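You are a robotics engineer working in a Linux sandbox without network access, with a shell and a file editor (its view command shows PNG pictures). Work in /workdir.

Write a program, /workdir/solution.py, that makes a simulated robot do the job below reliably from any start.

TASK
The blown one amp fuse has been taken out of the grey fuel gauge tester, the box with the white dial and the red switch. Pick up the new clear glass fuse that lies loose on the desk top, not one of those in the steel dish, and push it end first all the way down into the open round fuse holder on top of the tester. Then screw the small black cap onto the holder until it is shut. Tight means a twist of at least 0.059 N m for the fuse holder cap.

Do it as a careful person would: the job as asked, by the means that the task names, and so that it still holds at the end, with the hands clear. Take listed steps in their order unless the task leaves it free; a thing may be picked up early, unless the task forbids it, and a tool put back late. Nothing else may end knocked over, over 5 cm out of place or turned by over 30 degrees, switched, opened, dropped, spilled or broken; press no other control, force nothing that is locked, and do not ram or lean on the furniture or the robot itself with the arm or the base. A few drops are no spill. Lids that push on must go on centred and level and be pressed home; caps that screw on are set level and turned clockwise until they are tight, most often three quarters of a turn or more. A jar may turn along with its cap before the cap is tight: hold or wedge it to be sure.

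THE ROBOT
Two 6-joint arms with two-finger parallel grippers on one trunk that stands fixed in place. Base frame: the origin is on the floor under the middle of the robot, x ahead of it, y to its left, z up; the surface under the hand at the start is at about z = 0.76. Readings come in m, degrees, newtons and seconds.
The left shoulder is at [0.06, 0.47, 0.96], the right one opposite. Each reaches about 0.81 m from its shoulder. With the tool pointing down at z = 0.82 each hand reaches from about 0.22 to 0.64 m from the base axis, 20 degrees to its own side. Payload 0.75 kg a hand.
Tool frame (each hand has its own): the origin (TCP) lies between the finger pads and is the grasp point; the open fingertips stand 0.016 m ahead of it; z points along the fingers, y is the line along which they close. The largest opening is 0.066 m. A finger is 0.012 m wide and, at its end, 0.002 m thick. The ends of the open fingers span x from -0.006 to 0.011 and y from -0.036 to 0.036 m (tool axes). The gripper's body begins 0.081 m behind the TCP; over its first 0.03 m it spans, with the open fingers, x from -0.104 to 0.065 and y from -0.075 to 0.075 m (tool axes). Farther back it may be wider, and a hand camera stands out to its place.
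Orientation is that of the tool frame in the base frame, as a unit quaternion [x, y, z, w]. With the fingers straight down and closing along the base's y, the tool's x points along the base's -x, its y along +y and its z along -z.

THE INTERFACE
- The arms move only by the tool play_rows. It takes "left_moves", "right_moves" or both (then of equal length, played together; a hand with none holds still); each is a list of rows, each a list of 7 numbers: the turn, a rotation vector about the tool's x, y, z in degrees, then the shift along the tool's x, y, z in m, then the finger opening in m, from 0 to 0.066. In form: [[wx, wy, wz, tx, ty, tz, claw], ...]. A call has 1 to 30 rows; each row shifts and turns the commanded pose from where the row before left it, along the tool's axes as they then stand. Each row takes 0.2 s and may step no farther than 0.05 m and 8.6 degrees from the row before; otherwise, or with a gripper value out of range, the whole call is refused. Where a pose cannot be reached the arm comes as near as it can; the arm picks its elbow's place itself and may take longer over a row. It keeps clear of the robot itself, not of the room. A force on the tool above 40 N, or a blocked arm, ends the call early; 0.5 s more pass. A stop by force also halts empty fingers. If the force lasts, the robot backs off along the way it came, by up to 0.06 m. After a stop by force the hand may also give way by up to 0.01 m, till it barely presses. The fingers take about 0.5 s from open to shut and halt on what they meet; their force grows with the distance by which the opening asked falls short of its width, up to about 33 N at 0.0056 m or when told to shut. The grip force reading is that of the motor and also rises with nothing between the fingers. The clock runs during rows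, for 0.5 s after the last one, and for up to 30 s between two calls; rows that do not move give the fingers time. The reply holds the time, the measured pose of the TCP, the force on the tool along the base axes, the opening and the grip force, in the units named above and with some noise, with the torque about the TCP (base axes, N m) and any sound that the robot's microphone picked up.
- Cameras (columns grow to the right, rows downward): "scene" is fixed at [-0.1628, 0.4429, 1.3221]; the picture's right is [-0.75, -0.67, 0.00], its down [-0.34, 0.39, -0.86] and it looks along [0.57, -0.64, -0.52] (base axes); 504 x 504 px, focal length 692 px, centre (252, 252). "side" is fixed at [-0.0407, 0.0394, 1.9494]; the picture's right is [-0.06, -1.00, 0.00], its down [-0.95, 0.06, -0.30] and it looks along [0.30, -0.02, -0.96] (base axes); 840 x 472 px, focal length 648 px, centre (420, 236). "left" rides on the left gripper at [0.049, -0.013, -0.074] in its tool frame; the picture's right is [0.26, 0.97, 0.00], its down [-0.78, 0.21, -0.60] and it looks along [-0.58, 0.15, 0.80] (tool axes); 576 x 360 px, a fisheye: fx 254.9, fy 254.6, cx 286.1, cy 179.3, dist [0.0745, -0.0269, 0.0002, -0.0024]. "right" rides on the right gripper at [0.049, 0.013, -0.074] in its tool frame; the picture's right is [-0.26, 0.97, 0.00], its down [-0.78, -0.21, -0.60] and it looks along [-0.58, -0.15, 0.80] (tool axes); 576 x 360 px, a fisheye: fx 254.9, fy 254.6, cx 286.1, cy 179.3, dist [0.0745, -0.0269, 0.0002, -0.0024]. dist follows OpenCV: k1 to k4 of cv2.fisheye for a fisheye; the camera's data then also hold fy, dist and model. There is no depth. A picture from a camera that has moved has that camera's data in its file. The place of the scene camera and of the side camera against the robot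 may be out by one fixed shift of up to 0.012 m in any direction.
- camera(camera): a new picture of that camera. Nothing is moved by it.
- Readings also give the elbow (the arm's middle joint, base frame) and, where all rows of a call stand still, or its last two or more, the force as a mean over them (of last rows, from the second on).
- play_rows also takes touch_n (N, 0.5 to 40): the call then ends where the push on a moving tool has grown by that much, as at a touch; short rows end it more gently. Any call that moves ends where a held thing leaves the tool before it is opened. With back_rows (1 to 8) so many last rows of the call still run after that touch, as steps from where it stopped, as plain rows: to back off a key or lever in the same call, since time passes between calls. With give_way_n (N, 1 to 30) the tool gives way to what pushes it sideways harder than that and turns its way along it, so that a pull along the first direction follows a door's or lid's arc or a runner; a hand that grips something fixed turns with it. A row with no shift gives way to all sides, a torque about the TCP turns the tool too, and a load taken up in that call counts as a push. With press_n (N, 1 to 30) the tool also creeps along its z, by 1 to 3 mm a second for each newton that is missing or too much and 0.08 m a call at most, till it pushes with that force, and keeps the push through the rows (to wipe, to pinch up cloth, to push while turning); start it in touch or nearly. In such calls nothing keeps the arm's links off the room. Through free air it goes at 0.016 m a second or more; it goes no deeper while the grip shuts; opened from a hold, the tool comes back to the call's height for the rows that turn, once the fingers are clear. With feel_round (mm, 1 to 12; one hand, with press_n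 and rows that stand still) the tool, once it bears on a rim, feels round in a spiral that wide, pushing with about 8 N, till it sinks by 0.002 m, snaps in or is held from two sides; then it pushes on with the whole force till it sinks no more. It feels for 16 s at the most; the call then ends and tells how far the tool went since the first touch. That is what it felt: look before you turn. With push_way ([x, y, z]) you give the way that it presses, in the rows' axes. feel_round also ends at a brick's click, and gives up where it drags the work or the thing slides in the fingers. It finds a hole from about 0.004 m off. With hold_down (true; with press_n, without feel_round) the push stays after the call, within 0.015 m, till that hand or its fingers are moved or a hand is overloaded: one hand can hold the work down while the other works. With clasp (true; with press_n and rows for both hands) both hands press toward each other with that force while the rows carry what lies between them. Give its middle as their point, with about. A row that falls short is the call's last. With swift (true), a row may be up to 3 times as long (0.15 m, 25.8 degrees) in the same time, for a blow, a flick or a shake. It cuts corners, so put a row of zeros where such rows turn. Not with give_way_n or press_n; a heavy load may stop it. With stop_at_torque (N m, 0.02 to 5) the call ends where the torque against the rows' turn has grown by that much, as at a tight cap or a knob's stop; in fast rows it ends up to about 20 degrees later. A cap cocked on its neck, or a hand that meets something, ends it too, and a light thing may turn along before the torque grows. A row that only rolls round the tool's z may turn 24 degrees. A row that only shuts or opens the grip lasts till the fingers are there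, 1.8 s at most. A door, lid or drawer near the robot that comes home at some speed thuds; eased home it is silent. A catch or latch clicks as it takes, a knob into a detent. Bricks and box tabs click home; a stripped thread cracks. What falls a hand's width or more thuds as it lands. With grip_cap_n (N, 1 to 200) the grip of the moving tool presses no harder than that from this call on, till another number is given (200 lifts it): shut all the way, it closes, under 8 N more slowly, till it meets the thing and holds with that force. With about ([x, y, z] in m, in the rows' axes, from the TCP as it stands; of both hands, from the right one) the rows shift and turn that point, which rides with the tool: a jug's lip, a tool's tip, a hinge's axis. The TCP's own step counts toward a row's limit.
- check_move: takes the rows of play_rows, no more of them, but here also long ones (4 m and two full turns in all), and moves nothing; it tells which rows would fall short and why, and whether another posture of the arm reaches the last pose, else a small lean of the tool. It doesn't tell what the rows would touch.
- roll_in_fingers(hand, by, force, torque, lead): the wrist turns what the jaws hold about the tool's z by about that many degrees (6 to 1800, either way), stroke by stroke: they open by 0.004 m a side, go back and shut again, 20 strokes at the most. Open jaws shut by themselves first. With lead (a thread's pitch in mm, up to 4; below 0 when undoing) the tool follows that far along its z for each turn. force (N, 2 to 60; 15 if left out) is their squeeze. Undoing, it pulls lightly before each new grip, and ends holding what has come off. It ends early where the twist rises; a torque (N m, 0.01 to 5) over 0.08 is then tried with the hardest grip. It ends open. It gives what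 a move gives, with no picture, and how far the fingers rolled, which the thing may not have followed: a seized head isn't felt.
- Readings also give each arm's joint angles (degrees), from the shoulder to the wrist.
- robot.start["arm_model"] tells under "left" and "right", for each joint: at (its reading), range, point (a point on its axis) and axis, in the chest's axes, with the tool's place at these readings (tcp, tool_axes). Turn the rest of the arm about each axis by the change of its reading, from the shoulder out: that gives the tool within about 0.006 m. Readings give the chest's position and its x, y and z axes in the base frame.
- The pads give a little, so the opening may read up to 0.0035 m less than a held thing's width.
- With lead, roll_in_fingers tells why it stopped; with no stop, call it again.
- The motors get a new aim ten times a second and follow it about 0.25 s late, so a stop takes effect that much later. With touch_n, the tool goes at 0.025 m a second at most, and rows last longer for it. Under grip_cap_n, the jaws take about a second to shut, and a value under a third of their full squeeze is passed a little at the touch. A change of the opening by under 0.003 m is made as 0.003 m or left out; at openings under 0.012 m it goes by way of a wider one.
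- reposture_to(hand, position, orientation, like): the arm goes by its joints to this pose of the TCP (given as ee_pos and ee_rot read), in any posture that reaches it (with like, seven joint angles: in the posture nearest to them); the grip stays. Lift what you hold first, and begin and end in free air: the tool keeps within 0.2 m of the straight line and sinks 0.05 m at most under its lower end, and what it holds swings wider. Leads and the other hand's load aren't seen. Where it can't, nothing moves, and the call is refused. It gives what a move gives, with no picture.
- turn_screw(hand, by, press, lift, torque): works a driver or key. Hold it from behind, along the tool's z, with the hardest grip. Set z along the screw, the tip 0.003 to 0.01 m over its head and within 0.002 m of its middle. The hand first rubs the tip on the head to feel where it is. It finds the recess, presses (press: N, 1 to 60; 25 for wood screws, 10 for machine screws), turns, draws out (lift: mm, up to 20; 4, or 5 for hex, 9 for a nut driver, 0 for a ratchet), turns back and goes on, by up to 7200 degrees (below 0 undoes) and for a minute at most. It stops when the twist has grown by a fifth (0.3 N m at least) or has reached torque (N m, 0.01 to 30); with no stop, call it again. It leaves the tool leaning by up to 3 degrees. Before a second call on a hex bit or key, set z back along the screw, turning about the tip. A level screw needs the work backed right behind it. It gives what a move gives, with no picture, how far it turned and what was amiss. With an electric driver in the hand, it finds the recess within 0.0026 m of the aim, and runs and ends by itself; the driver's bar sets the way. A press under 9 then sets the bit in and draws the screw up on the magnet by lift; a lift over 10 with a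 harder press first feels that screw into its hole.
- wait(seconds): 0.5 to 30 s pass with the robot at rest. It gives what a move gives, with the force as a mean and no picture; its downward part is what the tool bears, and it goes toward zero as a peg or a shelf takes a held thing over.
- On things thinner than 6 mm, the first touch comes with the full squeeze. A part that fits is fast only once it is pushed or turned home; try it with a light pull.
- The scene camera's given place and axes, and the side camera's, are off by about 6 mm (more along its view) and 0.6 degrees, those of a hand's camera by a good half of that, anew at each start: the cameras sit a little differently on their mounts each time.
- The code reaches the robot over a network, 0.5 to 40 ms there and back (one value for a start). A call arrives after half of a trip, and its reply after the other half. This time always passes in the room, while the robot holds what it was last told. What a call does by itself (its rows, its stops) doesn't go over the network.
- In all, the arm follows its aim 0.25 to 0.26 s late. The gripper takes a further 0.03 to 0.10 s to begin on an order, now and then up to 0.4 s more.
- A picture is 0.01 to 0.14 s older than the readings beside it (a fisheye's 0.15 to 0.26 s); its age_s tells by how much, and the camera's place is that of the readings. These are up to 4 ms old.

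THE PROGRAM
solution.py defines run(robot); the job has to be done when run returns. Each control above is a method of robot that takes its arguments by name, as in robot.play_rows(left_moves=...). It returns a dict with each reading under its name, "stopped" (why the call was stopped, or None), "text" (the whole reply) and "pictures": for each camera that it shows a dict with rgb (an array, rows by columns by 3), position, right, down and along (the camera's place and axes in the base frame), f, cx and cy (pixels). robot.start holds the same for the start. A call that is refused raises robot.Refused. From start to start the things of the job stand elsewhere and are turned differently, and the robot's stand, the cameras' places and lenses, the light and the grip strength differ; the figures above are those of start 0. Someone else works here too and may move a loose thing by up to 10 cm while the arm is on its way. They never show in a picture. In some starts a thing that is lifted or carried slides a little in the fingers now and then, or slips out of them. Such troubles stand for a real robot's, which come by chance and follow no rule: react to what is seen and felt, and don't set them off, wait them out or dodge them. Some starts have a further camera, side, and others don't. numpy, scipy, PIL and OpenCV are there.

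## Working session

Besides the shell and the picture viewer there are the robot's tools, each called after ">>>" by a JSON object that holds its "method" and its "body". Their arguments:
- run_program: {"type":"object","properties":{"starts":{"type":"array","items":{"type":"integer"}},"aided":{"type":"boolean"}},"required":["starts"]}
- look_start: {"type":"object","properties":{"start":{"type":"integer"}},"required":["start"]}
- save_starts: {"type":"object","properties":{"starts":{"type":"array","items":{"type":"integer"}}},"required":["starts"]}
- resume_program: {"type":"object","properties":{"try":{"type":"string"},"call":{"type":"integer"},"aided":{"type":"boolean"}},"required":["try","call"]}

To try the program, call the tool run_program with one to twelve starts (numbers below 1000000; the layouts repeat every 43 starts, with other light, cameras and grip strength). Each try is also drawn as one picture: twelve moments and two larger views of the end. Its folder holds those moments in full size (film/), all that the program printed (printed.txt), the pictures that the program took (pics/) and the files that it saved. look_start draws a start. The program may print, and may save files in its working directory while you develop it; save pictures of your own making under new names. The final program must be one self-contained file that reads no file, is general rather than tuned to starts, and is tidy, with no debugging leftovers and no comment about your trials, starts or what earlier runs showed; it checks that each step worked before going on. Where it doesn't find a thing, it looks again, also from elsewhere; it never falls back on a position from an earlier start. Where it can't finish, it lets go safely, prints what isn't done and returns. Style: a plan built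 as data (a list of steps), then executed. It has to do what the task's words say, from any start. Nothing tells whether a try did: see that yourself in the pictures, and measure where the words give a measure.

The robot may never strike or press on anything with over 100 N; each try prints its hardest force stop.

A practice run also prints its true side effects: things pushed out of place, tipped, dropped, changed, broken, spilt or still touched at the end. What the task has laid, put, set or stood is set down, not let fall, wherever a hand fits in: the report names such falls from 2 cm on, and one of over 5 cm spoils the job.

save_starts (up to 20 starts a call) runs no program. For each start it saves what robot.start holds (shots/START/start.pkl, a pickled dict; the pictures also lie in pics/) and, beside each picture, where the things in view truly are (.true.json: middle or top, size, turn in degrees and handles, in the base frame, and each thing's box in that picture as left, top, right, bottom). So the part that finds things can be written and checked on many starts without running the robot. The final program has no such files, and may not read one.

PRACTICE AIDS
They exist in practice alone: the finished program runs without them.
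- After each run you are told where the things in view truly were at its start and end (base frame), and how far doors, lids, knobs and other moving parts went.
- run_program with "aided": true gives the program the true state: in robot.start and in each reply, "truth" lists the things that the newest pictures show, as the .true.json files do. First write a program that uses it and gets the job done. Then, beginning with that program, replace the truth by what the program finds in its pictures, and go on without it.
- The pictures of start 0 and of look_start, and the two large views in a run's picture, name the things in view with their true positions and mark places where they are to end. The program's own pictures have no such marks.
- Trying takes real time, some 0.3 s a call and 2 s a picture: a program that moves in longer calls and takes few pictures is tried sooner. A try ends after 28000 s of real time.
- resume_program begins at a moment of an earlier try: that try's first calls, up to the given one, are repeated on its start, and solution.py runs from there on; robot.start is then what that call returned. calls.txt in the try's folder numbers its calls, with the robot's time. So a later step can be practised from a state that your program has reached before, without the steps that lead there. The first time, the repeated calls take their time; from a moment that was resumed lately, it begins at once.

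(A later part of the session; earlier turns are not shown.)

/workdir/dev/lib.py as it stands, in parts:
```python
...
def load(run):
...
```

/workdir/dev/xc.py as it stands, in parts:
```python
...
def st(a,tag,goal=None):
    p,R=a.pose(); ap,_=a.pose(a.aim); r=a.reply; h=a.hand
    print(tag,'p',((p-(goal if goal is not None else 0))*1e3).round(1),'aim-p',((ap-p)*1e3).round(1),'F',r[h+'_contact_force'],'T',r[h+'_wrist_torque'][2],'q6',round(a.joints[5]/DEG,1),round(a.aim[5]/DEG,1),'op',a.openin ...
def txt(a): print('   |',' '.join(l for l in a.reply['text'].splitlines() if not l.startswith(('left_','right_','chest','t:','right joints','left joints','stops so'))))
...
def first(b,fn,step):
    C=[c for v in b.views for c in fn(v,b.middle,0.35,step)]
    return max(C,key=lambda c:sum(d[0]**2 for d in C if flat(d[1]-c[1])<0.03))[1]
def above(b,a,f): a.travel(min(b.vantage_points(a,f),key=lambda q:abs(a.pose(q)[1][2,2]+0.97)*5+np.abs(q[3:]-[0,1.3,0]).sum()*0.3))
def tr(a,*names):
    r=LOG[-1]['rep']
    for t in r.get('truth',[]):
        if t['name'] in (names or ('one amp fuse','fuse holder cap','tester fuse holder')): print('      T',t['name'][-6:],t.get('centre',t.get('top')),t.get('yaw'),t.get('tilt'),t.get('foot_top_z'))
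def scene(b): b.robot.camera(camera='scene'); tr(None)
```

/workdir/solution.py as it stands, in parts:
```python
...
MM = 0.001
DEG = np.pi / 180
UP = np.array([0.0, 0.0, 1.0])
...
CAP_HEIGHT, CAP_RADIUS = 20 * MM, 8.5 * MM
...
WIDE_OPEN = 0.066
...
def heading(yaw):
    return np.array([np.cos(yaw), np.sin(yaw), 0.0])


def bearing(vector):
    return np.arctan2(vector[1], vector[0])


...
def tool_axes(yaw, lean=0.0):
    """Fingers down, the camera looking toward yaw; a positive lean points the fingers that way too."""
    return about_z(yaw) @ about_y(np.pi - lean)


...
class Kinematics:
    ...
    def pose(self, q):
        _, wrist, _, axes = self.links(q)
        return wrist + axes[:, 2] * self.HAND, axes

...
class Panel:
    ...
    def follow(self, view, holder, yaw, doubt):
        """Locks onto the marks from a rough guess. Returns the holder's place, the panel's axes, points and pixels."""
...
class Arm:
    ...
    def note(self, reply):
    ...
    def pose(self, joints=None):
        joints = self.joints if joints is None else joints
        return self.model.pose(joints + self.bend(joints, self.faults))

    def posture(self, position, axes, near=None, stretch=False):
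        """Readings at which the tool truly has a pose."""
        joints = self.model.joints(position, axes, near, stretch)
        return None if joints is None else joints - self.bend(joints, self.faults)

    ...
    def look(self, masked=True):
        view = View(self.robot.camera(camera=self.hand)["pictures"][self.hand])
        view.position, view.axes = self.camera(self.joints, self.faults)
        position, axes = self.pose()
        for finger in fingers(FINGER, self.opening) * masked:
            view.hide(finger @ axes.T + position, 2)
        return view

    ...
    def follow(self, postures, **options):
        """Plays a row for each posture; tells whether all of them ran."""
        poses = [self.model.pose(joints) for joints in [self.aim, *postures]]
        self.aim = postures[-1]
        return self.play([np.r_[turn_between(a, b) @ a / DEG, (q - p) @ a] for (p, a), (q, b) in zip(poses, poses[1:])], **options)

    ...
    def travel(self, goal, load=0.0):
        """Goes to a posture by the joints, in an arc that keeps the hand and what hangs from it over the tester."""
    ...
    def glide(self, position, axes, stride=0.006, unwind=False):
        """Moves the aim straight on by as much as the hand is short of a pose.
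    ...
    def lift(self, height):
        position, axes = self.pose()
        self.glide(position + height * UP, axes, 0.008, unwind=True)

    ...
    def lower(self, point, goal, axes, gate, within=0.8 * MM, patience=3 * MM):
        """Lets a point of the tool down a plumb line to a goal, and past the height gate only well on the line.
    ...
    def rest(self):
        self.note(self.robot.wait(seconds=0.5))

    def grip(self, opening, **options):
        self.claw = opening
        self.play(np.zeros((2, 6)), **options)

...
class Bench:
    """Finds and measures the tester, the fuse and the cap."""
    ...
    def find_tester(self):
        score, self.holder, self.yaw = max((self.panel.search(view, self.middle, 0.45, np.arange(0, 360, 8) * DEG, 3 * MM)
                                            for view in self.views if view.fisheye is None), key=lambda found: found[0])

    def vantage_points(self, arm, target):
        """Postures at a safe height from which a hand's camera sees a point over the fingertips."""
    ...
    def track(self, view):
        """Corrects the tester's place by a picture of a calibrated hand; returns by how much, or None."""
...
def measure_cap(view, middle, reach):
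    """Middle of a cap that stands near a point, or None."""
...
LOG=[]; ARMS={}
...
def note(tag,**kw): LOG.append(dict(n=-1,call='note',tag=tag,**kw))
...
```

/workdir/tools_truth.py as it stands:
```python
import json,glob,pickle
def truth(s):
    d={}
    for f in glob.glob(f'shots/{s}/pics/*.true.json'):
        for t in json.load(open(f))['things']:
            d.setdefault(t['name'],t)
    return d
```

```bash
cd /workdir; cat dev/build.sh dev/logger.py dev/xc.py dev/x9.py dev/lib.py
```

```text
#!/bin/sh
# build.sh experiment.py : parts + experiment + logger
cd /workdir; cat parts/[1-8]*.py "$1" dev/logger.py > solution.py; python3 -m py_compile solution.py


# ---- dev harness
import pickle, time, sys, traceback
np.set_printoptions(precision=4, suppress=True, linewidth=170)
LOG=[]; ARMS={}
class Logger:
    def __init__(s, robot): s.r=robot; s.start=robot.start; s.Refused=robot.Refused; s.n=0
    def __getattr__(s, name):
        def call(**kw):
            rep=getattr(s.r,name)(**kw); s.n+=1
            f=sys._getframe(1); names=[]
            while f and len(names)<7: names.append(f.f_code.co_name); f=f.f_back
            LOG.append(dict(n=s.n,call=name,kw=kw,rep=rep,who=names,arms={h:(a.joints.copy(),a.aim.copy(),a.faults.copy(),a.mount,a.opening) for h,a in ARMS.items()}))
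            return rep
        return call
_init=Arm.__init__
def _init2(s,robot,hand): _init(s,robot,hand); ARMS[hand]=s
Arm.__init__=_init2
def note(tag,**kw): LOG.append(dict(n=-1,call='note',tag=tag,**kw))
_run=run
def run(robot):
    try: _run(Logger(robot))
    except Exception: traceback.print_exc(file=sys.stdout)
    finally: pickle.dump(dict(start=robot.start,log=LOG),open('log.pkl','wb'))
TIP=np.array([8.6,0,16])*MM
def st(a,tag,goal=None):
    p,R=a.pose(); ap,_=a.pose(a.aim); r=a.reply; h=a.hand
    print(tag,'p',((p-(goal if goal is not None else 0))*1e3).round(1),'aim-p',((ap-p)*1e3).round(1),'F',r[h+'_contact_force'],'T',r[h+'_wrist_torque'][2],'q6',round(a.joints[5]/DEG,1),round(a.aim[5]/DEG,1),'op',a.opening,r[h+'_grip_force'],r['stopped'] or '')
def txt(a): print('   |',' '.join(l for l in a.reply['text'].splitlines() if not l.startswith(('left_','right_','chest','t:','right joints','left joints','stops so'))))
def path(a,g,n0):
    P=[a.pose(e['arms'][a.hand][0])[0]-g for e in LOG[n0:] if e['call']=='play_rows']+[a.pose()[0]-g]
    print('   path',' '.join('(%.1f %.1f %.1f)'%tuple(p*1e3) for p in P))
def first(b,fn,step):
    C=[c for v in b.views for c in fn(v,b.middle,0.35,step)]
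    return max(C,key=lambda c:sum(d[0]**2 for d in C if flat(d[1]-c[1])<0.03))[1]
def above(b,a,f): a.travel(min(b.vantage_points(a,f),key=lambda q:abs(a.pose(q)[1][2,2]+0.97)*5+np.abs(q[3:]-[0,1.3,0]).sum()*0.3))
def tr(a,*names):
    r=LOG[-1]['rep']
    for t in r.get('truth',[]):
        if t['name'] in (names or ('one amp fuse','fuse holder cap','tester fuse holder')): print('      T',t['name'][-6:],t.get('centre',t.get('top')),t.get('yaw'),t.get('tilt'),t.get('foot_top_z'))
def scene(b): b.robot.camera(camera='scene'); tr(None)
TIP=np.array([8.6,0,16])*MM
def st(a,tag,goal=None):
    p,R=a.pose(); ap,_=a.pose(a.aim); r=a.reply; h=a.hand
    print(tag,'p',((p-(goal if goal is not None else 0))*1e3).round(1),'aim-p',((ap-p)*1e3).round(1),'F',r[h+'_contact_force'],'T',r[h+'_wrist_torque'][2],'q6',round(a.joints[5]/DEG,1),round(a.aim[5]/DEG,1),'op',a.opening,r[h+'_grip_force'],r['stopped'] or '')
def txt(a): print('   |',' '.join(l for l in a.reply['text'].splitlines() if not l.startswith(('left_','right_','chest','t:','right joints','left joints','stops so'))))
def path(a,g,n0):
    P=[a.pose(e['arms'][a.hand][0])[0]-g for e in LOG[n0:] if e['call']=='play_rows']+[a.pose()[0]-g]
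    print('   path',' '.join('(%.1f %.1f %.1f)'%tuple(p*1e3) for p in P))
def first(b,fn,step):
    C=[c for v in b.views for c in fn(v,b.middle,0.35,step)]
    return max(C,key=lambda c:sum(d[0]**2 for d in C if flat(d[1]-c[1])<0.03))[1]
def above(b,a,f): a.travel(min(b.vantage_points(a,f),key=lambda q:abs(a.pose(q)[1][2,2]+0.97)*5+np.abs(q[3:]-[0,1.3,0]).sum()*0.3))
def tr(a,*names):
    r=LOG[-1]['rep']
    for t in r.get('truth',[]):
        if t['name'] in (names or ('one amp fuse','fuse holder cap','tester fuse holder')): print('      T',t['name'][-6:],t.get('centre',t.get('top')),t.get('yaw'),t.get('tilt'),t.get('foot_top_z'))
def scene(b): b.robot.camera(camera='scene'); tr(None)
def pth(a,pt,g,n0):
    P=[a.pose(e['arms'][a.hand][0]) for e in LOG[n0:] if e['call']=='play_rows']+[a.pose()]
    print('   path',' '.join('(%.1f %.1f %.1f)'%tuple((p+R@pt-g)*1e3) for p,R in P[-22:]))
def disc(a,held,along):
    v=a.look(False); p,R=a.pose(); perp=np.cross([0,1,0],along); top=held-along*0.016
    c,x=v.settle(lambda x:cylinder(p+R@(top+perp*x[0]+[0,x[1],0]),R@along,2.9*MM,1e-5),3*MM,0.4*MM); print('disc',round(c,2),x*1e3)
    return held+perp*x[0]+[0,x[1],0]
def run(robot):
    b=Bench(robot); b.find_tester()
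    for a in b.arms: a.park()
    a=b.arms[1]; b.calibrate(a); print('holder',b.holder)
    f=first(b,spot_fuses,0.0015); above(b,a,f)
    f,u=measure_fuse(a.look(),f,0.04); print('fuse',f,u)
    u=u*np.sign(u[0]); axes=tool_axes(bearing(u),45*DEG)
    g=at_height(f-u*(FUSE_LENGTH/2-6*MM),DESK_Z)
    a.claw=0.02; a.travel(a.posture(g+0.11*UP-axes@TIP,axes)); n=len(LOG); a.glide(g+0.04*UP-axes@TIP,axes,0.015)
    a.lower(TIP,g-0.006*UP,axes,g[2]+1*MM,1*MM); pth(a,TIP,g,n)
    a.look(); a.grip(0.0); st(a,'shut',g); 
    p,R=a.pose(); held=(at_height(f,(p+R@TIP)[2]+FUSE_RADIUS)-p)@R*[1,0,1]; along=u@R*[1,0,1]; print('held',held*1e3,along); note('held',held=held,along=along)
    disc(a,held,along)
    a.lift(0.02); a.lift(0.11); disc(a,held,along); tr(a,'one amp fuse')
    yaw=280*DEG; axes=tool_axes(yaw,-45*DEG); tip=held+along*FUSE_LENGTH/2
    a.travel(a.posture(b.holder-axes@tip+0.05*UP+0.035*heading(yaw),axes),0.02)
    for off in (0*UP, heading(yaw)*1.3*MM, heading(yaw+2.1)*1.3*MM, heading(yaw-2.1)*1.3*MM):
        a.glide(b.holder-axes@tip+0.035*UP+0.035*heading(yaw),axes); a.rest(); print('track',b.track(a.look())); tr(a,'one amp fuse')
        held=disc(a,held,along); tip=held+along*FUSE_LENGTH/2; g=b.holder
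        a.glide(g+0.035*UP-axes@tip,axes,0.015); n=len(LOG)
        r=a.lower(tip,g+off-0.02*UP,axes,g[2]); pth(a,tip,g,n); print(r,off*1e3); st(a,'end',g-axes@tip); a.look(); tr(a,'one amp fuse','tester fuse holder')
        if (a.where(tip)-g)[2]<-4*MM: break
        for i in range(3): a.lift(0.01)
    else: return
    for i in range(4): a.shift(-2*MM*UP); st(a,'deep',g-axes@tip)
    a.look(); tr(a)
    a.grip(0.03); a.look(); tr(a); a.lift(0.06); a.look(); tr(a); scene(b)
    a.claw=WIDE_OPEN; a.lift(0.04)
    V=b.vantage_points(a,b.holder)
    for q in V[::len(V)//3]: a.travel(q); a.look()
    axes=tool_axes(1.0); a.claw=0; tipc=np.array([3.4,0,16])*MM; g=b.holder
    a.travel(a.posture(g+0.06*UP-axes@tipc,axes)); n=len(LOG); a.lower(tipc,g-0.01*UP,axes,g[2]+0.018); pth(a,tipc,g,n); a.look(); tr(a)
    for i in range(10):
        a.shift(at_height((g-a.where(tipc))*0.3,-3*MM)); st(a,'push',g-axes@tipc)
        if a.reply['text'].count('\n')>21: txt(a)
    a.look(); tr(a); a.lift(0.03); a.lift(0.06); a.claw=WIDE_OPEN
    for q in V[::len(V)//3]: a.travel(q); a.look()
    tr(a)
import pickle,time,glob,sys,json
exec(''.join(open(f).read() for f in sorted(glob.glob('/workdir/parts/[1-8]*.py'))))
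np.set_printoptions(precision=2,suppress=True,linewidth=170)
sys.path.insert(0,'/workdir')
from tools_truth import truth
def start(s): return pickle.load(open(f'/workdir/shots/{s}/start.pkl','rb'))
def show(im,k=1,g=1.0):
    im=np.asarray(im,np.float32)
    if im.ndim==2: im=np.dstack([im]*3)
    im=(255*(np.clip(im,0,255)/255)**g).astype(np.uint8)[...,::-1]
    return np.ascontiguousarray(cv2.resize(im,None,fx=k,fy=k,interpolation=cv2.INTER_CUBIC) if k!=1 else im)
def sheet(ims,cols,path='/workdir/view/a.png'):
    h=max(i.shape[0] for i in ims); w=max(i.shape[1] for i in ims); rows=(len(ims)+cols-1)//cols
    o=np.zeros((rows*(h+2),cols*(w+2),3),np.uint8)
    for n,i in enumerate(ims): y,x=(n//cols)*(h+2),(n%cols)*(w+2); o[y:y+i.shape[0],x:x+i.shape[1]]=i
    cv2.imwrite(path,o)
def label(im,t): cv2.putText(im,str(t),(2,11),0,0.4,(0,255,255),1); return im
class FakeRobot:
    def __init__(s,start): s.start=start
def load(run):
    D=pickle.load(open(glob.glob(f'/workdir/runs/{run}*/log.pkl')[0],'rb')); fr=FakeRobot(D['start']); A={h:Arm(fr,h) for h in HANDS}; V=[]
    for e in D['log']:
        if e['call']=='camera':
            c=e['kw']['camera']; v=View(e['rep']['pictures'][c]); v.n=e['n']; v.cam=c; v.who=e['who']; v.truth={t['name']:t for t in e['rep'].get('truth',[])}
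            if c in HANDS:
                a=A[c]; a.joints,a.aim,a.faults,a.mount,a.opening=e['arms'][c]
                v.position,v.axes=a.camera(a.joints,a.faults); v.tool=a.pose(); v.opening=a.opening; v.joints=a.joints; v.faults=a.faults
                for finger in fingers(FINGER,a.opening): v.hide(finger@v.tool[1].T+v.tool[0],2)
            V.append(v)
    return D,V,A
def crop(v,pt,w=50,h=45,k=4,g=0.6,draw=()):
    c=np.round(v.pixels(pt)).astype(int); im=show(np.pad(v.rgb,((200,200),(200,200),(0,0)))[np.clip(c[1],0,v.rgb.shape[0])-h+200:,np.clip(c[0],0,v.rgb.shape[1])-w+200:][:2*h,:2*w],k,g)
    for P,col in draw: cv2.polylines(im,[((v.outline(P)-c+[w,h]+.5)*k*16).astype(np.int32)],True,col,1,cv2.LINE_AA,4)
    return label(im,v.n)
```

```bash
cd /workdir; cat runs/015_start2/printed.txt | cut -c1-330; tail -8 runs/015_start2/calls.txt | cut -c1-200; cat dev/x3.py | sed -n 1,200p | tail -45
```

```text
holder [0.3286 0.0484 0.8102]
fuse [ 0.3765 -0.1142  0.7632] [1.     0.0018 0.    ]
   path (2.0 6.9 57.6) (0.0 0.9 35.2) (-0.2 -0.2 30.2) (0.3 -2.1 24.5) (-0.4 -3.8 19.5) (-0.4 -3.7 15.6) (0.3 -1.8 15.4) (-0.5 -1.0 14.2) (-0.7 -1.1 11.4) (-0.5 -1.0 10.0) (-0.4 -1.0 8.4) (0.0 0.3 8.0) (0.2 0.7 6.5) (0.1 0.9 5.8) (0.1 1.0 4.8) (0.3 1.6 3.3) (0.5 2.2 2.6) (0.7 2.7 2.7) (0.3 2.0 0.7) (0.4 2.3 0.3) (0.5 2.7 0.3) (0
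shut p [-4.4  2.9 17.7] aim-p [ -2.8  -3.3 -11.6] F [-4.6, -7.1, 13.1] T 0.11 q6 129.5 130.0 op 0.005 24.3 
held [-0.1068 -0.     20.1932] [-0.7067 -0.      0.7075]
disc 0.73 [0.3 0.5]
disc 0.81 [0.2 0.6]
      T p fuse [0.37, -0.109, 0.888] -89.0 90 [0.884, 0.893]
track [-0.0002  0.0007  0.0001]
      T p fuse [0.328, 0.02, 0.86] -147.0 1 [0.844, 0.876]
disc 0.84 [1.1 0.6]
   path (1.9 -2.2 35.6) (2.2 1.6 23.1) (2.4 2.1 21.2) (2.0 2.2 19.2) (1.8 1.8 16.1) (1.2 1.5 14.0) (0.3 0.3 11.7) (0.1 -0.1 9.9) (-0.6 0.3 7.9) (-0.7 -0.1 6.2) (-1.3 -0.3 3.7) (-1.4 -0.3 3.5) (-1.5 -0.8 2.0) (-1.5 -0.5 1.4) (-1.4 -0.2 0.7) (-1.3 0.4 0.7) (-1.2 0.4 0.9) (-1.0 0.7 0.7)
False [0. 0. 0.]
end p [-1.3  0.4  0.6] aim-p [  0.4  -1.2 -11.1] F [-4.6, -7.5, 9.0] T 0.28 q6 83.2 83.1 op 0.005 23.7 
      T p fuse [0.319, 0.053, 0.826] -147.0 0 [0.81, 0.842]
      T holder [0.321, 0.052, 0.794] 179.0 None None
track [ 0.      0.     -0.0001]
      T p fuse [0.328, 0.021, 0.867] -147.0 0 [0.851, 0.883]
disc 0.83 [0. 0.]
   path (-0.8 -0.8 11.4) (-0.1 -1.5 10.0) (-0.3 -1.7 7.7) (-0.1 -1.6 6.4) (-0.4 -2.2 3.3) (-0.2 -2.3 3.2) (0.1 -2.5 3.0) (0.1 -2.5 2.3) (0.3 -2.4 2.3) (0.3 -2.4 2.3) (0.3 -2.3 2.2) (0.4 -2.3 2.2) (0.7 -2.1 1.0) (0.9 -1.9 1.0) (0.8 -1.6 -1.1) (0.9 -1.4 -1.9) (0.9 -1.0 -3.3) (1.0 -0.5 -3.9) (1.2 -0.0 -4.2) (1.1 0.3 -4.9) (1.1 0.5 
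False [ 0.2257 -1.2803  0.    ]
end p [ 0.9  0.4 -6.5] aim-p [ -3.   -2.2 -10.4] F [3.5, 3.6, 6.2] T 0.28 q6 82.5 82.3 op 0.005 24.4 
      T p fuse [0.321, 0.053, 0.819] -147.0 0 [0.803, 0.835]
      T holder [0.321, 0.052, 0.794] 179.0 None None
deep p [ 1.   0.5 -7.1] aim-p [ -3.1  -2.2 -11.8] F [2.5, 0.6, 9.1] T 0.29 q6 82.1 81.9 op 0.005 23.5 
deep p [ 1.1  0.5 -7.9] aim-p [ -3.2  -2.3 -13.1] F [-3.6, -6.8, 10.2] T 0.33 q6 82.0 81.6 op 0.005 24.3 
deep p [ 1.1  0.9 -8. ] aim-p [ -3.2  -2.7 -15. ] F [-3.4, -6.3, 12.5] T 0.3 q6 81.9 81.2 op 0.005 23.3 
deep p [ 0.8  1.2 -8.2] aim-p [ -2.9  -3.1 -16.8] F [-6.3, -7.6, 13.1] T 0.22 q6 81.6 80.9 op 0.005 24.6 
      T p fuse [0.321, 0.054, 0.817] -147.0 2 [0.801, 0.833]
      T holder [0.321, 0.053, 0.794] 179.0 None None
      T er cap [0.44, -0.13, 0.77] -90.0 0 [0.76, 0.78]
      T p fuse [0.321, 0.054, 0.817] -147.0 2 [0.801, 0.833]
      T holder [0.321, 0.053, 0.794] 179.0 None None
      T er cap [0.44, -0.13, 0.77] -90.0 0 [0.76, 0.78]
      T p fuse [0.321, 0.054, 0.817] -147.0 2 [0.801, 0.833]
      T holder [0.321, 0.053, 0.794] 179.0 None None
      T er cap [0.44, -0.13, 0.77] -90.0 0 [0.76, 0.78]
      T p fuse [0.321, 0.054, 0.817] -147.0 2 [0.801, 0.833]
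      T holder [0.321, 0.053, 0.794] 179.0 None None
      T er cap [0.44, -0.13, 0.77] -90.0 0 [0.76, 0.78]
   path (-0.3 0.3 62.4) (0.6 2.5 49.1) (-0.2 -0.4 35.3) (0.5 -0.4 33.8) (0.4 -0.2 31.8) (1.3 0.5 31.7) (0.5 -1.2 24.7) (0.4 -1.3 24.4) (0.5 -1.2 24.6) (0.5 -1.0 24.7) (0.9 -0.2 24.7) (1.3 0.8 23.8) (1.7 1.0 22.4) (1.6 1.2 22.2) (0.4 -0.5 18.3) (0.3 -1.0 16.7) (0.4 -0.6 16.6) (0.4 -0.6 16.6) (0.7 -0.0 16.4) (0.7 0.1 16.5) (1.0 0.
      T p fuse [0.321, 0.054, 0.81] -147.0 4 [0.794, 0.826]
      T holder [0.321, 0.053, 0.794] 179.0 None None
      T er cap [0.44, -0.13, 0.77] -90.0 0 [0.76, 0.78]
push p [ 1.1  1.3 16.6] aim-p [-5.2 -1.6 -9.3] F [14.5, 23.5, 14.5] T 0.03 q6 5.0 5.1 op 0.0 17.6 
push p [ 1.1  1.3 16.6] aim-p [ -5.6  -2.  -12.3] F [12.9, 21.2, 15.8] T 0.02 q6 5.0 5.1 op 0.0 18.0 
push p [ 1.1  1.2 16.6] aim-p [ -6.   -2.4 -15.3] F [11.5, 21.2, 17.8] T 0.06 q6 5.0 5.1 op 0.0 17.6 
push p [ 1.1  1.2 16.7] aim-p [ -6.3  -2.8 -18.4] F [9.7, 19.1, 19.3] T 0.0 q6 5.0 5.1 op 0.0 17.1 
push p [ 1.1  1.1 16.7] aim-p [ -6.7  -3.2 -21.4] F [10.1, 18.3, 21.0] T 0.05 q6 5.0 5.1 op 0.0 17.5 
push p [ 1.2  1.2 16.6] aim-p [ -7.2  -3.7 -24.4] F [10.9, 17.4, 23.0] T 0.02 q6 5.0 5.1 op 0.0 17.6 
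push p [ 1.6  1.7 16.9] aim-p [ -8.   -4.8 -27.6] F [9.4, 14.8, 24.6] T 0.05 q6 5.0 5.1 op 0.0 17.6 
push p [ 1.5  1.7 16.9] aim-p [ -8.6  -5.4 -30.7] F [9.3, 16.6, 24.4] T 0.04 q6 5.0 5.0 op 0.0 17.2 
push p [ 1.5  1.6 16.9] aim-p [ -9.1  -6.  -33.7] F [11.1, 16.6, 27.3] T 0.04 q6 5.0 5.0 op 0.0 17.7 
push p [ 1.5  1.5 17. ] aim-p [ -9.7  -6.6 -36.7] F [11.7, 17.1, 28.0] T 0.03 q6 5.0 5.0 op 0.0 17.3 
      T p fuse [0.322, 0.054, 0.81] -147.0 5 [0.794, 0.827]
      T holder [0.321, 0.053, 0.794] 179.0 None None
      T er cap [0.44, -0.13, 0.77] -90.0 0 [0.76, 0.78]
      T p fuse [0.321, 0.054, 0.81] -148.0 5 [0.794, 0.826]
      T holder [0.321, 0.053, 0.794] 179.0 None None
      T er cap [0.44, -0.13, 0.77] -90.0 0 [0.76, 0.78]
204 215.2 s camera
205 218.2 s play_rows
206 219.2 s wait
207 219.3 s camera
208 225.8 s play_rows
209 227.1 s play_rows
210 228.1 s wait
211 228.1 s camera
    a=b.arms[1]; b.calibrate(a)
    f=first(b,spot_fuses,0.0015); above(b,a,f)
    f,u=measure_fuse(a.look(),f,0.04); print('fuse',f,u)
    u=u*np.sign(u[0]); axes=tool_axes(bearing(u),45*DEG)
    g=at_height(f-u*(FUSE_LENGTH/2-6*MM),DESK_Z)-axes@TIP
    a.claw=0.02; a.travel(a.posture(g+0.11*UP,axes)); n=len(LOG)
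    a.hover(g+0.015*UP,axes); a.lower(g-0.006*UP,axes,g[2]+2*MM,1*MM,3*MM); path(a,g,n)
    a.look(); a.grip(0.0); st(a,'shut',g); a.look()
    p,R=a.pose(); held=(at_height(f,(p+R@TIP)[2]+FUSE_RADIUS)-p)@R*[1,0,1]; along=u@R*[1,0,1]; print('held',held*1e3,along); note('held',held=held,along=along)
    a.lift(0.02); st(a,'lift',g); a.lift(0.11); a.look()
    tip=held+along*FUSE_LENGTH/2
    best=None
    for yaw in np.arange(0,360,10)*DEG:
        axes=tool_axes(yaw,-45*DEG); p=at_height(b.holder,0.796)-axes@tip; q=a.posture(p,axes); 
        m=min(a.ease(q)/(20*DEG),b.distance(hand_skin(p+0.004*UP,axes,0.015))/0.005,1)-(0.1*abs(q[3]) if q is not None else 0)
        if best is None or m>best[0]: best=m,yaw,axes,q
    m,yaw,axes,q=best; print('insert',m,yaw/DEG,q/DEG)
    a.travel(a.posture(b.holder-axes@tip+0.06*UP,axes),0.02)
    for off in (heading(yaw)*-2.5*MM, 0*UP):
        a.hover(b.holder-axes@tip+off+0.014*UP,axes); print('track',b.track(a.look())); g=b.holder-axes@tip; n=len(LOG)
        r=a.lower(g+off-(0.006 if off.any() else 0.02)*UP,axes,g[2]); path(a,g,n); print(r); a.look()
        if not r and (a.pose()[0]-g)[2]>-3*MM:
            a.play(np.zeros((3,6)),press_n=4,feel_round=4,push_way=along.tolist()); st(a,'felt',g); txt(a); print('track',b.track(a.look()))
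        if off.any():
            for i in range(3): a.lift(0.01); st(a,'up',g)
    a.look(); a.grip(0.03); a.look(); a.lift(0.06); a.look(); robot.camera(camera='scene')
    a.claw=WIDE_OPEN; a.lift(0.04)
    V=b.vantage_points(a,b.holder)
    for q in V[::len(V)//3]: a.travel(q); a.look()
    c=first(b,spot_caps,0.002); above(b,a,c); c,_=measure_cap(a.look(),c,0.04); print('cap',c)
    axes=tool_axes(bearing(c-a.model.shoulder)); grip=np.array([2,0,13])*MM
    a.claw=0.04; a.travel(a.posture(c+0.13*UP,axes)); a.hover(c+0.035*UP-axes@grip,axes); c,_=measure_cap(a.look(),c,0.02); print('cap',c)
    g=c-axes@grip; n=len(LOG); a.lower(g,axes,g[2]); path(a,g,n); a.look(); a.grip(0.0); st(a,'shut',g); a.look()
    p,R=a.pose(); held=(c-p)@R*[1,0,1]; print('held',held*1e3); note('heldcap',held=held)
    a.lift(0.02); st(a,'lift',g); a.lift(0.11); a.look()
    axes=min((tool_axes(y) for y in np.arange(0,360,10)*DEG),key=lambda R:abs(a.posture(b.holder+0.03*UP,R)[5]+150*DEG))
    a.travel(a.posture(b.holder+0.07*UP-axes@held,axes),0.02); a.hover(b.holder+0.04*UP-axes@held,axes); print('track',b.track(a.look()))
    g=b.holder+UP*CAP_HEIGHT/2-axes@held; n=len(LOG); r=a.lower(g-0.006*UP,axes,g[2]+0.016); path(a,g,n); print(r)
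    a.look(); robot.camera(camera='scene')
    for i in range(10):
        a.follow([a.aim+[0,0,0,0,0,10*DEG*k] for k in (1,2,3)]); st(a,'turn',g); 
        if a.reply['text'].count('\\n')>22: txt(a)
        if i%3==0: print('track',b.track(a.look()),b.yaw/DEG)
    a.grip(0.04); a.lift(0.08); a.claw=WIDE_OPEN; a.lift(0.04)
    for q in V[::len(V)//2]: a.travel(q); a.look()
```

```bash
cd /workdir; cat > dev/mkresume.py <<'EOF'
# usage: mkresume.py RUN CALL  -> prints a snippet defining RES (state at that call)
import pickle,sys,glob,base64,zlib
D=pickle.load(open(glob.glob(f'/workdir/runs/{sys.argv[1]}*/log.pkl')[0],'rb')); n=int(sys.argv[2])
L=D['log']; i=[k for k,e in enumerate(L) if e['n']==n][0]
nxt=[e for e in L[i+1:] if e['n']>0]
e=L[i]
S=dict(D['start']); S.pop('truth',None)
R=dict(start=S,arms=e['arms'],rep={k:v for k,v in e['rep'].items() if k!='pictures'},extra=e.get('extra'))
print('import base64,zlib,pickle\nRES=pickle.loads(zlib.decompress(base64.b64decode(%r)))'%base64.b64encode(zlib.compress(pickle.dumps(R))))
EOF
python3 dev/mkresume.py 015 210 > dev/res.py; ls -la dev/res.py
cat > dev/xr.py <<'EOF'
def resumed(robot):
    real=robot.start; robot.start=RES['start']; b=Bench(robot)
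    for a in b.arms:
        a.joints,a.aim,a.faults,a.mount,a.opening=RES['arms'][a.hand]; a.note(RES['rep']); a.claw=min(a.opening,WIDE_OPEN)
    return b
EOF
cat > dev/x10.py <<'EOF'
def pth(a,pt,g,n0):
    P=[a.pose(e['arms'][a.hand][0]) for e in LOG[n0:] if e['call']=='play_rows']+[a.pose()]
    print('   path',' '.join('(%.1f %.1f %.1f)'%tuple((p+R@pt-g)*1e3) for p,R in P[-16:]))
def run(robot):
    b=resumed(robot); a=b.arms[1]; b.holder=np.array([0.3286,0.049,0.81]); b.yaw=np.pi; b.find_tester(); b.holder=np.array([0.3286,0.049,0.81]); print(b.yaw, b.track(a.look()), b.holder)
    c=first(b,spot_caps,0.002); above(b,a,c); c,_=measure_cap(a.look(),c,0.04); print('cap',c)
    axes=tool_axes(bearing(c-a.model.shoulder)); grip=np.array([2,0,13])*MM
    a.claw=0.04; a.travel(a.posture(c+0.13*UP,axes)); a.glide(c+0.04*UP-axes@grip,axes,0.015); a.rest(); c,_=measure_cap(a.look(),c,0.02); print('cap',c)
    n=len(LOG); a.lower(grip,c,axes,c[2]); pth(a,grip,c,n); a.look(); a.grip(0.0); st(a,'shut',c-axes@grip); a.look(); tr(a,'fuse holder cap')
    p,R=a.pose(); held=(c-p)@R*[1,0,1]; print('held',held*1e3); note('heldcap',held=held)
    a.lift(0.02); a.lift(0.11); a.look(); tr(a,'fuse holder cap')
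    axes=min((tool_axes(y) for y in np.arange(0,360,10)*DEG),key=lambda R:abs(a.posture(b.holder+0.03*UP,R)[5]+120*DEG)); yaw=bearing(-axes[:,0])
    foot=held+[0,0,CAP_HEIGHT/2]
    a.travel(a.posture(b.holder+0.07*UP-axes@foot,axes),0.02); a.glide(b.holder+0.04*UP-axes@foot-0.03*heading(yaw),axes); a.rest(); print('track',b.track(a.look()))
    g=b.holder; a.glide(g+0.045*UP-axes@foot,axes); n=len(LOG); r=a.lower(foot,g-0.012*UP,axes,g[2]+0.016); pth(a,foot,g,n); print(r); st(a,'down',g-axes@foot); txt(a)
    a.look(); tr(a); scene(b)
    for i in range(9):
        a.follow([a.aim+[0,0,0,0,0,10*DEG*k] for k in (1,2,3)]); st(a,'turn',g-a.pose()[1]@foot); txt(a)
        a.look(); tr(a,'fuse holder cap','tester fuse holder')
    a.grip(0.04); a.look(); tr(a); a.lift(0.08); a.claw=WIDE_OPEN; a.lift(0.04)
    V=b.vantage_points(a,b.holder)
    for q in V[::len(V)//2]: a.travel(q); a.look()
    tr(a)
EOF
cat dev/res.py dev/xc.py dev/xr.py dev/x10.py > /tmp/e.py; dev/build.sh /tmp/e.py; ls -la solution.py
```

```text
-rw-r--r-- 1 agent agent 3064103 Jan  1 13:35 dev/res.py
-rw-r--r-- 1 agent agent 3107668 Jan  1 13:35 solution.py
```

>>> {"method": "resume_program", "body": {"try": "015_start2", "call": 210, "aided": true}}

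```text
start 2: the program ran to its end; ended at 314 s after 84 calls; force stops 0; side effects: none; picture: runs/016_start2/film.png
truly, at the start (base frame, m): one amp fuse middle [0.37, -0.11, 0.763], turned -90.0 degrees; tester fuse holder top [0.321, 0.052, 0.794], turned 180.0 degrees; fuel gauge tester middle [0.373, 0.024, 0.795], turned 180.0 degrees; tester switch middle [0.362, 0.052, 0.814], turned to -10.0 degrees (shut -10.0, open 10.0); fuel gauge needle middle [0.421, 0.034, 0.812], turned to -0.0 degrees (shut 0.0, open 100.0); tester battery middle [0.418, -0.019, 0.796], turned 180.0 degrees; fuse holder cap middle [0.44, -0.13, 0.77], turned -90.0 degrees; test probe middle [0.514, 0.212, 0.768], turned 108.0 degrees; test probe middle [0.539, 0.203, 0.768], turned 104.0 degrees; smoked five amp fuse middle [0.61, -0.138, 0.767], turned -90.0 degrees; five amp fuse middle [0.61, -0.114, 0.767], turned -85.0 degrees; fuse dish middle [0.61, -0.115, 0.77], turned -90.0 degrees; fifteen amp fuse middle [0.614, -0.126, 0.767], turned -95.0 degrees; black lead plug middle [0.61, 0.252, 0.797], turned -70.0 degrees; red lead plug middle [0.628, 0.22, 0.797], turned -70.0 degrees; smoked one amp fuse middle [0.635, -0.12, 0.767], turned 0.0 degrees
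truly, at the end (base frame, m): one amp fuse middle [0.321, 0.054, 0.81], turned -148.0 degrees; tester fuse holder top [0.321, 0.053, 0.794], turned 179.0 degrees; fuel gauge tester middle [0.373, 0.024, 0.795], turned 179.0 degrees; fuse holder cap middle [0.321, 0.053, 0.822], turned -179.0 degrees; tester switch middle [0.362, 0.053, 0.814], turned to -10.0 degrees (shut -10.0, open 10.0); tester battery middle [0.417, -0.019, 0.796], turned 179.0 degrees; test probe middle [0.514, 0.212, 0.768], turned 108.0 degrees; test probe middle [0.539, 0.203, 0.768], turned 104.0 degrees; red lead plug middle [0.628, 0.22, 0.797], turned -70.0 degrees; black lead plug middle [0.61, 0.252, 0.797], turned -70.0 degrees; five amp fuse middle [0.61, -0.114, 0.767], turned -85.0 degrees; fuse dish middle [0.61, -0.115, 0.77], turned -90.0 degrees; fifteen amp fuse middle [0.614, -0.126, 0.767], turned -95.0 degrees; smoked five amp fuse middle [0.61, -0.138, 0.767], turned -90.0 degrees; smoked one amp fuse middle [0.635, -0.12, 0.767], turned 0.0 degrees; multimeter dial middle [0.663, 0.255, 0.801], turned to 0.0 degrees (shut 0.0, open 135.0)
truly, parts that move: tester switch turns from -10 (shut) to 10 (open) degrees: -10 at the start, -10 to -10 on the way, -10 at the end; fuel gauge needle turns from 0 (shut) to 100 (open) degrees: -0 at the start, -0 to -0 on the way, 0 at the end; multimeter dial turns from 0 (shut) to 135 (open) degrees: 0 at the start, 0 to 0 on the way, 0 at the end; monitor power key slides from 0 (shut) to 1 (open) mm: -0 at the start, -0 to -0 on the way, -0 at the end; soldering iron power key slides from 0 (shut) to 1 (open) mm: -0 at the start, -0 to -0 on the way, -0 at the end
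, 0.847]
      T p fuse [0.321, 0.054, 0.81] -148.0 5 [0.794, 0.826]
      T holder [0.321, 0.053, 0.794] 179.0 None None
      T er cap [0.32, 0.054, 0.837] 66.0 0 [0.827, 0.847]
turn p [-0.2 -0.  22.2] aim-p [1.  1.5 7. ] F [-10.3, -18.8, -4.3] T 0.02 q6 -87.4 -87.2 op 0.015 23.9 
   | 
      T holder [0.321, 0.053, 0.794] 179.0 None None
      T er cap [0.32, 0.054, 0.842] 36.0 1 [0.832, 0.852]
turn p [-1.2 -1.7 20.6] aim-p [0.9 2.  8.6] F [-8.4, -16.9, -4.9] T 0.03 q6 -57.4 -57.2 op 0.015 23.3 
   | 
      T holder [0.321, 0.053, 0.794] 179.0 None None
      T er cap [0.319, 0.052, 0.84] 6.0 1 [0.83, 0.85]
turn p [-3.  -1.8 21. ] aim-p [1.2 1.8 8.1] F [-0.9, -2.4, -2.6] T 0.03 q6 -27.3 -27.2 op 0.015 24.4 
   | 
      T holder [0.321, 0.053, 0.794] 179.0 None None
      T er cap [0.318, 0.052, 0.84] -24.0 1 [0.83, 0.851]
turn p [-4.1 -1.4 21.4] aim-p [0.7 1.8 7.7] F [-6.4, -11.7, -3.7] T 0.07 q6 2.7 2.8 op 0.015 23.8 
   | 
      T holder [0.321, 0.053, 0.794] 179.0 None None
      T er cap [0.317, 0.052, 0.841] -54.0 1 [0.83, 0.851]
turn p [-5.1  0.3 22. ] aim-p [0.6 1.2 7.1] F [-7.8, -12.4, -3.1] T 0.0 q6 32.5 32.8 op 0.015 23.9 
   | 
      T holder [0.321, 0.053, 0.794] 179.0 None None
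      T er cap [0.317, 0.054, 0.841] -84.0 2 [0.831, 0.852]
turn p [-5.8  0.9 21.2] aim-p [0.8 2.1 8. ] F [7.8, 15.2, 1.4] T 0.02 q6 62.5 62.8 op 0.015 23.8 
   | 
      T holder [0.321, 0.053, 0.794] 179.0 None None
      T er cap [0.316, 0.054, 0.84] -114.0 1 [0.83, 0.851]
turn p [-5.7  1.9 19.4] aim-p [1.  2.6 9.8] F [-10.3, -17.6, -4.4] T 0.01 q6 92.5 92.8 op 0.015 23.8 
   | 
      T holder [0.321, 0.053, 0.794] 179.0 None None
      T er cap [0.316, 0.055, 0.839] -144.0 1 [0.829, 0.849]
turn p [-3.8  4.  21.5] aim-p [0.4 1.7 7.7] F [6.6, 11.4, 0.5] T 0.03 q6 122.7 122.8 op 0.015 24.2 
   | 
      T holder [0.321, 0.053, 0.794] 179.0 None None
      T er cap [0.318, 0.057, 0.841] -174.0 1 [0.831, 0.851]
turn p [-2.4  3.6 19.7] aim-p [0.5 2.5 9.5] F [-8.5, -16.5, -5.1] T 0.0 q6 152.7 152.8 op 0.015 24.0 
   | 
      T holder [0.321, 0.053, 0.794] 179.0 None None
      T er cap [0.319, 0.056, 0.839] 156.0 1 [0.829, 0.849]
      T p fuse [0.321, 0.054, 0.81] -148.0 3 [0.794, 0.826]
      T holder [0.321, 0.053, 0.794] 179.0 None None
      T er cap [0.321, 0.053, 0.822] -179.0 0 [0.812, 0.832]
      T p fuse [0.321, 0.054, 0.81] -148.0 3 [0.794, 0.826]
      T holder [0.321, 0.053, 0.794] 179.0 None None
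      T er cap [0.321, 0.053, 0.822] -179.0 0 [0.812, 0.832]
```

```bash
cd /workdir; head -22 runs/016_start2/printed.txt | cut -c1-400; cat dev/u8.py
```

```text
3.07177948351002 [ 0.0008  0.     -0.0003] [0.3294 0.049  0.8097]
cap [ 0.4456 -0.1346  0.77  ]
cap [ 0.4457 -0.1349  0.77  ]
   path (6.5 5.2 57.4) (0.5 -0.2 33.5) (0.4 -0.5 28.8) (-0.5 -1.0 25.2) (-0.8 -1.3 20.9) (-1.1 -1.6 16.4) (-1.0 -1.5 13.5) (-1.5 -2.0 10.0) (-0.4 -1.0 9.0) (-1.0 -0.3 8.3) (-0.8 -0.0 6.6) (-0.8 -0.1 4.9) (-0.4 0.5 3.5) (-0.6 0.5 2.0) (0.6 1.1 1.9) (-0.2 0.7 -1.0)
shut p [ 0.7  0.9 -1.1] aim-p [ 1.2 -0.5 -3.4] F [-14.4, -13.0, 3.1] T -0.05 q6 -0.2 -0.1 op 0.0159 23.9 
      T er cap [0.44, -0.13, 0.77] -90.0 0 [0.76, 0.78]
held [ 3.0802 -0.     11.8958]
      T er cap [0.44, -0.13, 0.902] -90.0 0 [0.892, 0.912]
track [-0.0007  0.0005  0.0004]
   path (3.2 -2.1 26.4) (0.5 0.5 33.7) (-0.4 -0.1 31.3) (-0.7 -0.8 29.4) (-0.7 -0.9 29.4) (-0.5 -0.2 29.6) (-0.1 0.7 29.8) (0.4 1.4 29.7) (0.3 1.4 26.1) (-0.9 -0.7 20.6) (-0.8 -0.6 20.9) (-0.5 0.2 19.2) (-0.4 -0.2 18.3) (-0.2 0.3 18.1) (-0.1 0.7 17.8) (-0.1 0.7 17.8)
False
down p [-0.3  0.4 17.8] aim-p [ 1.3  2.3 11.4] F [4.5, 10.4, -0.3] T -0.03 q6 -116.9 -117.2 op 0.015 24.1 
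   | 
      T p fuse [0.321, 0.054, 0.81] -148.0 5 [0.794, 0.826]
      T holder [0.321, 0.053, 0.794] 179.0 None None
      T er cap [0.32, 0.054, 0.837] 66.0 0 [0.827, 0.847]
      T p fuse [0.321, 0.054, 0.81] -148.0 5 [0.794, 0.826]
      T holder [0.321, 0.053, 0.794] 179.0 None None
      T er cap [0.32, 0.054, 0.837] 66.0 0 [0.827, 0.847]
turn p [-0.2 -0.  22.2] aim-p [1.  1.5 7. ] F [-10.3, -18.8, -4.3] T 0.02 q6 -87.4 -87.2 op 0.015 23.9 
   | 
      T holder [0.321, 0.053, 0.794] 179.0 None None
exec(open('dev/lib.py').read())
D,V,A=load(sys.argv[1]); o=[]
for v in V[13:]:
    if v.cam not in HANDS: continue
    p,R=v.tool
    if v.opening>0.06:
        if flat(p-[0.33,0.05,0])<0.16: o.append(crop(v,np.array([0.329,0.049,0.812]),36,36,3,0.6))
    else: o.append(crop(v,p+R@[0,0,0.019],36,36,3,0.6))
sheet(o,7)
```

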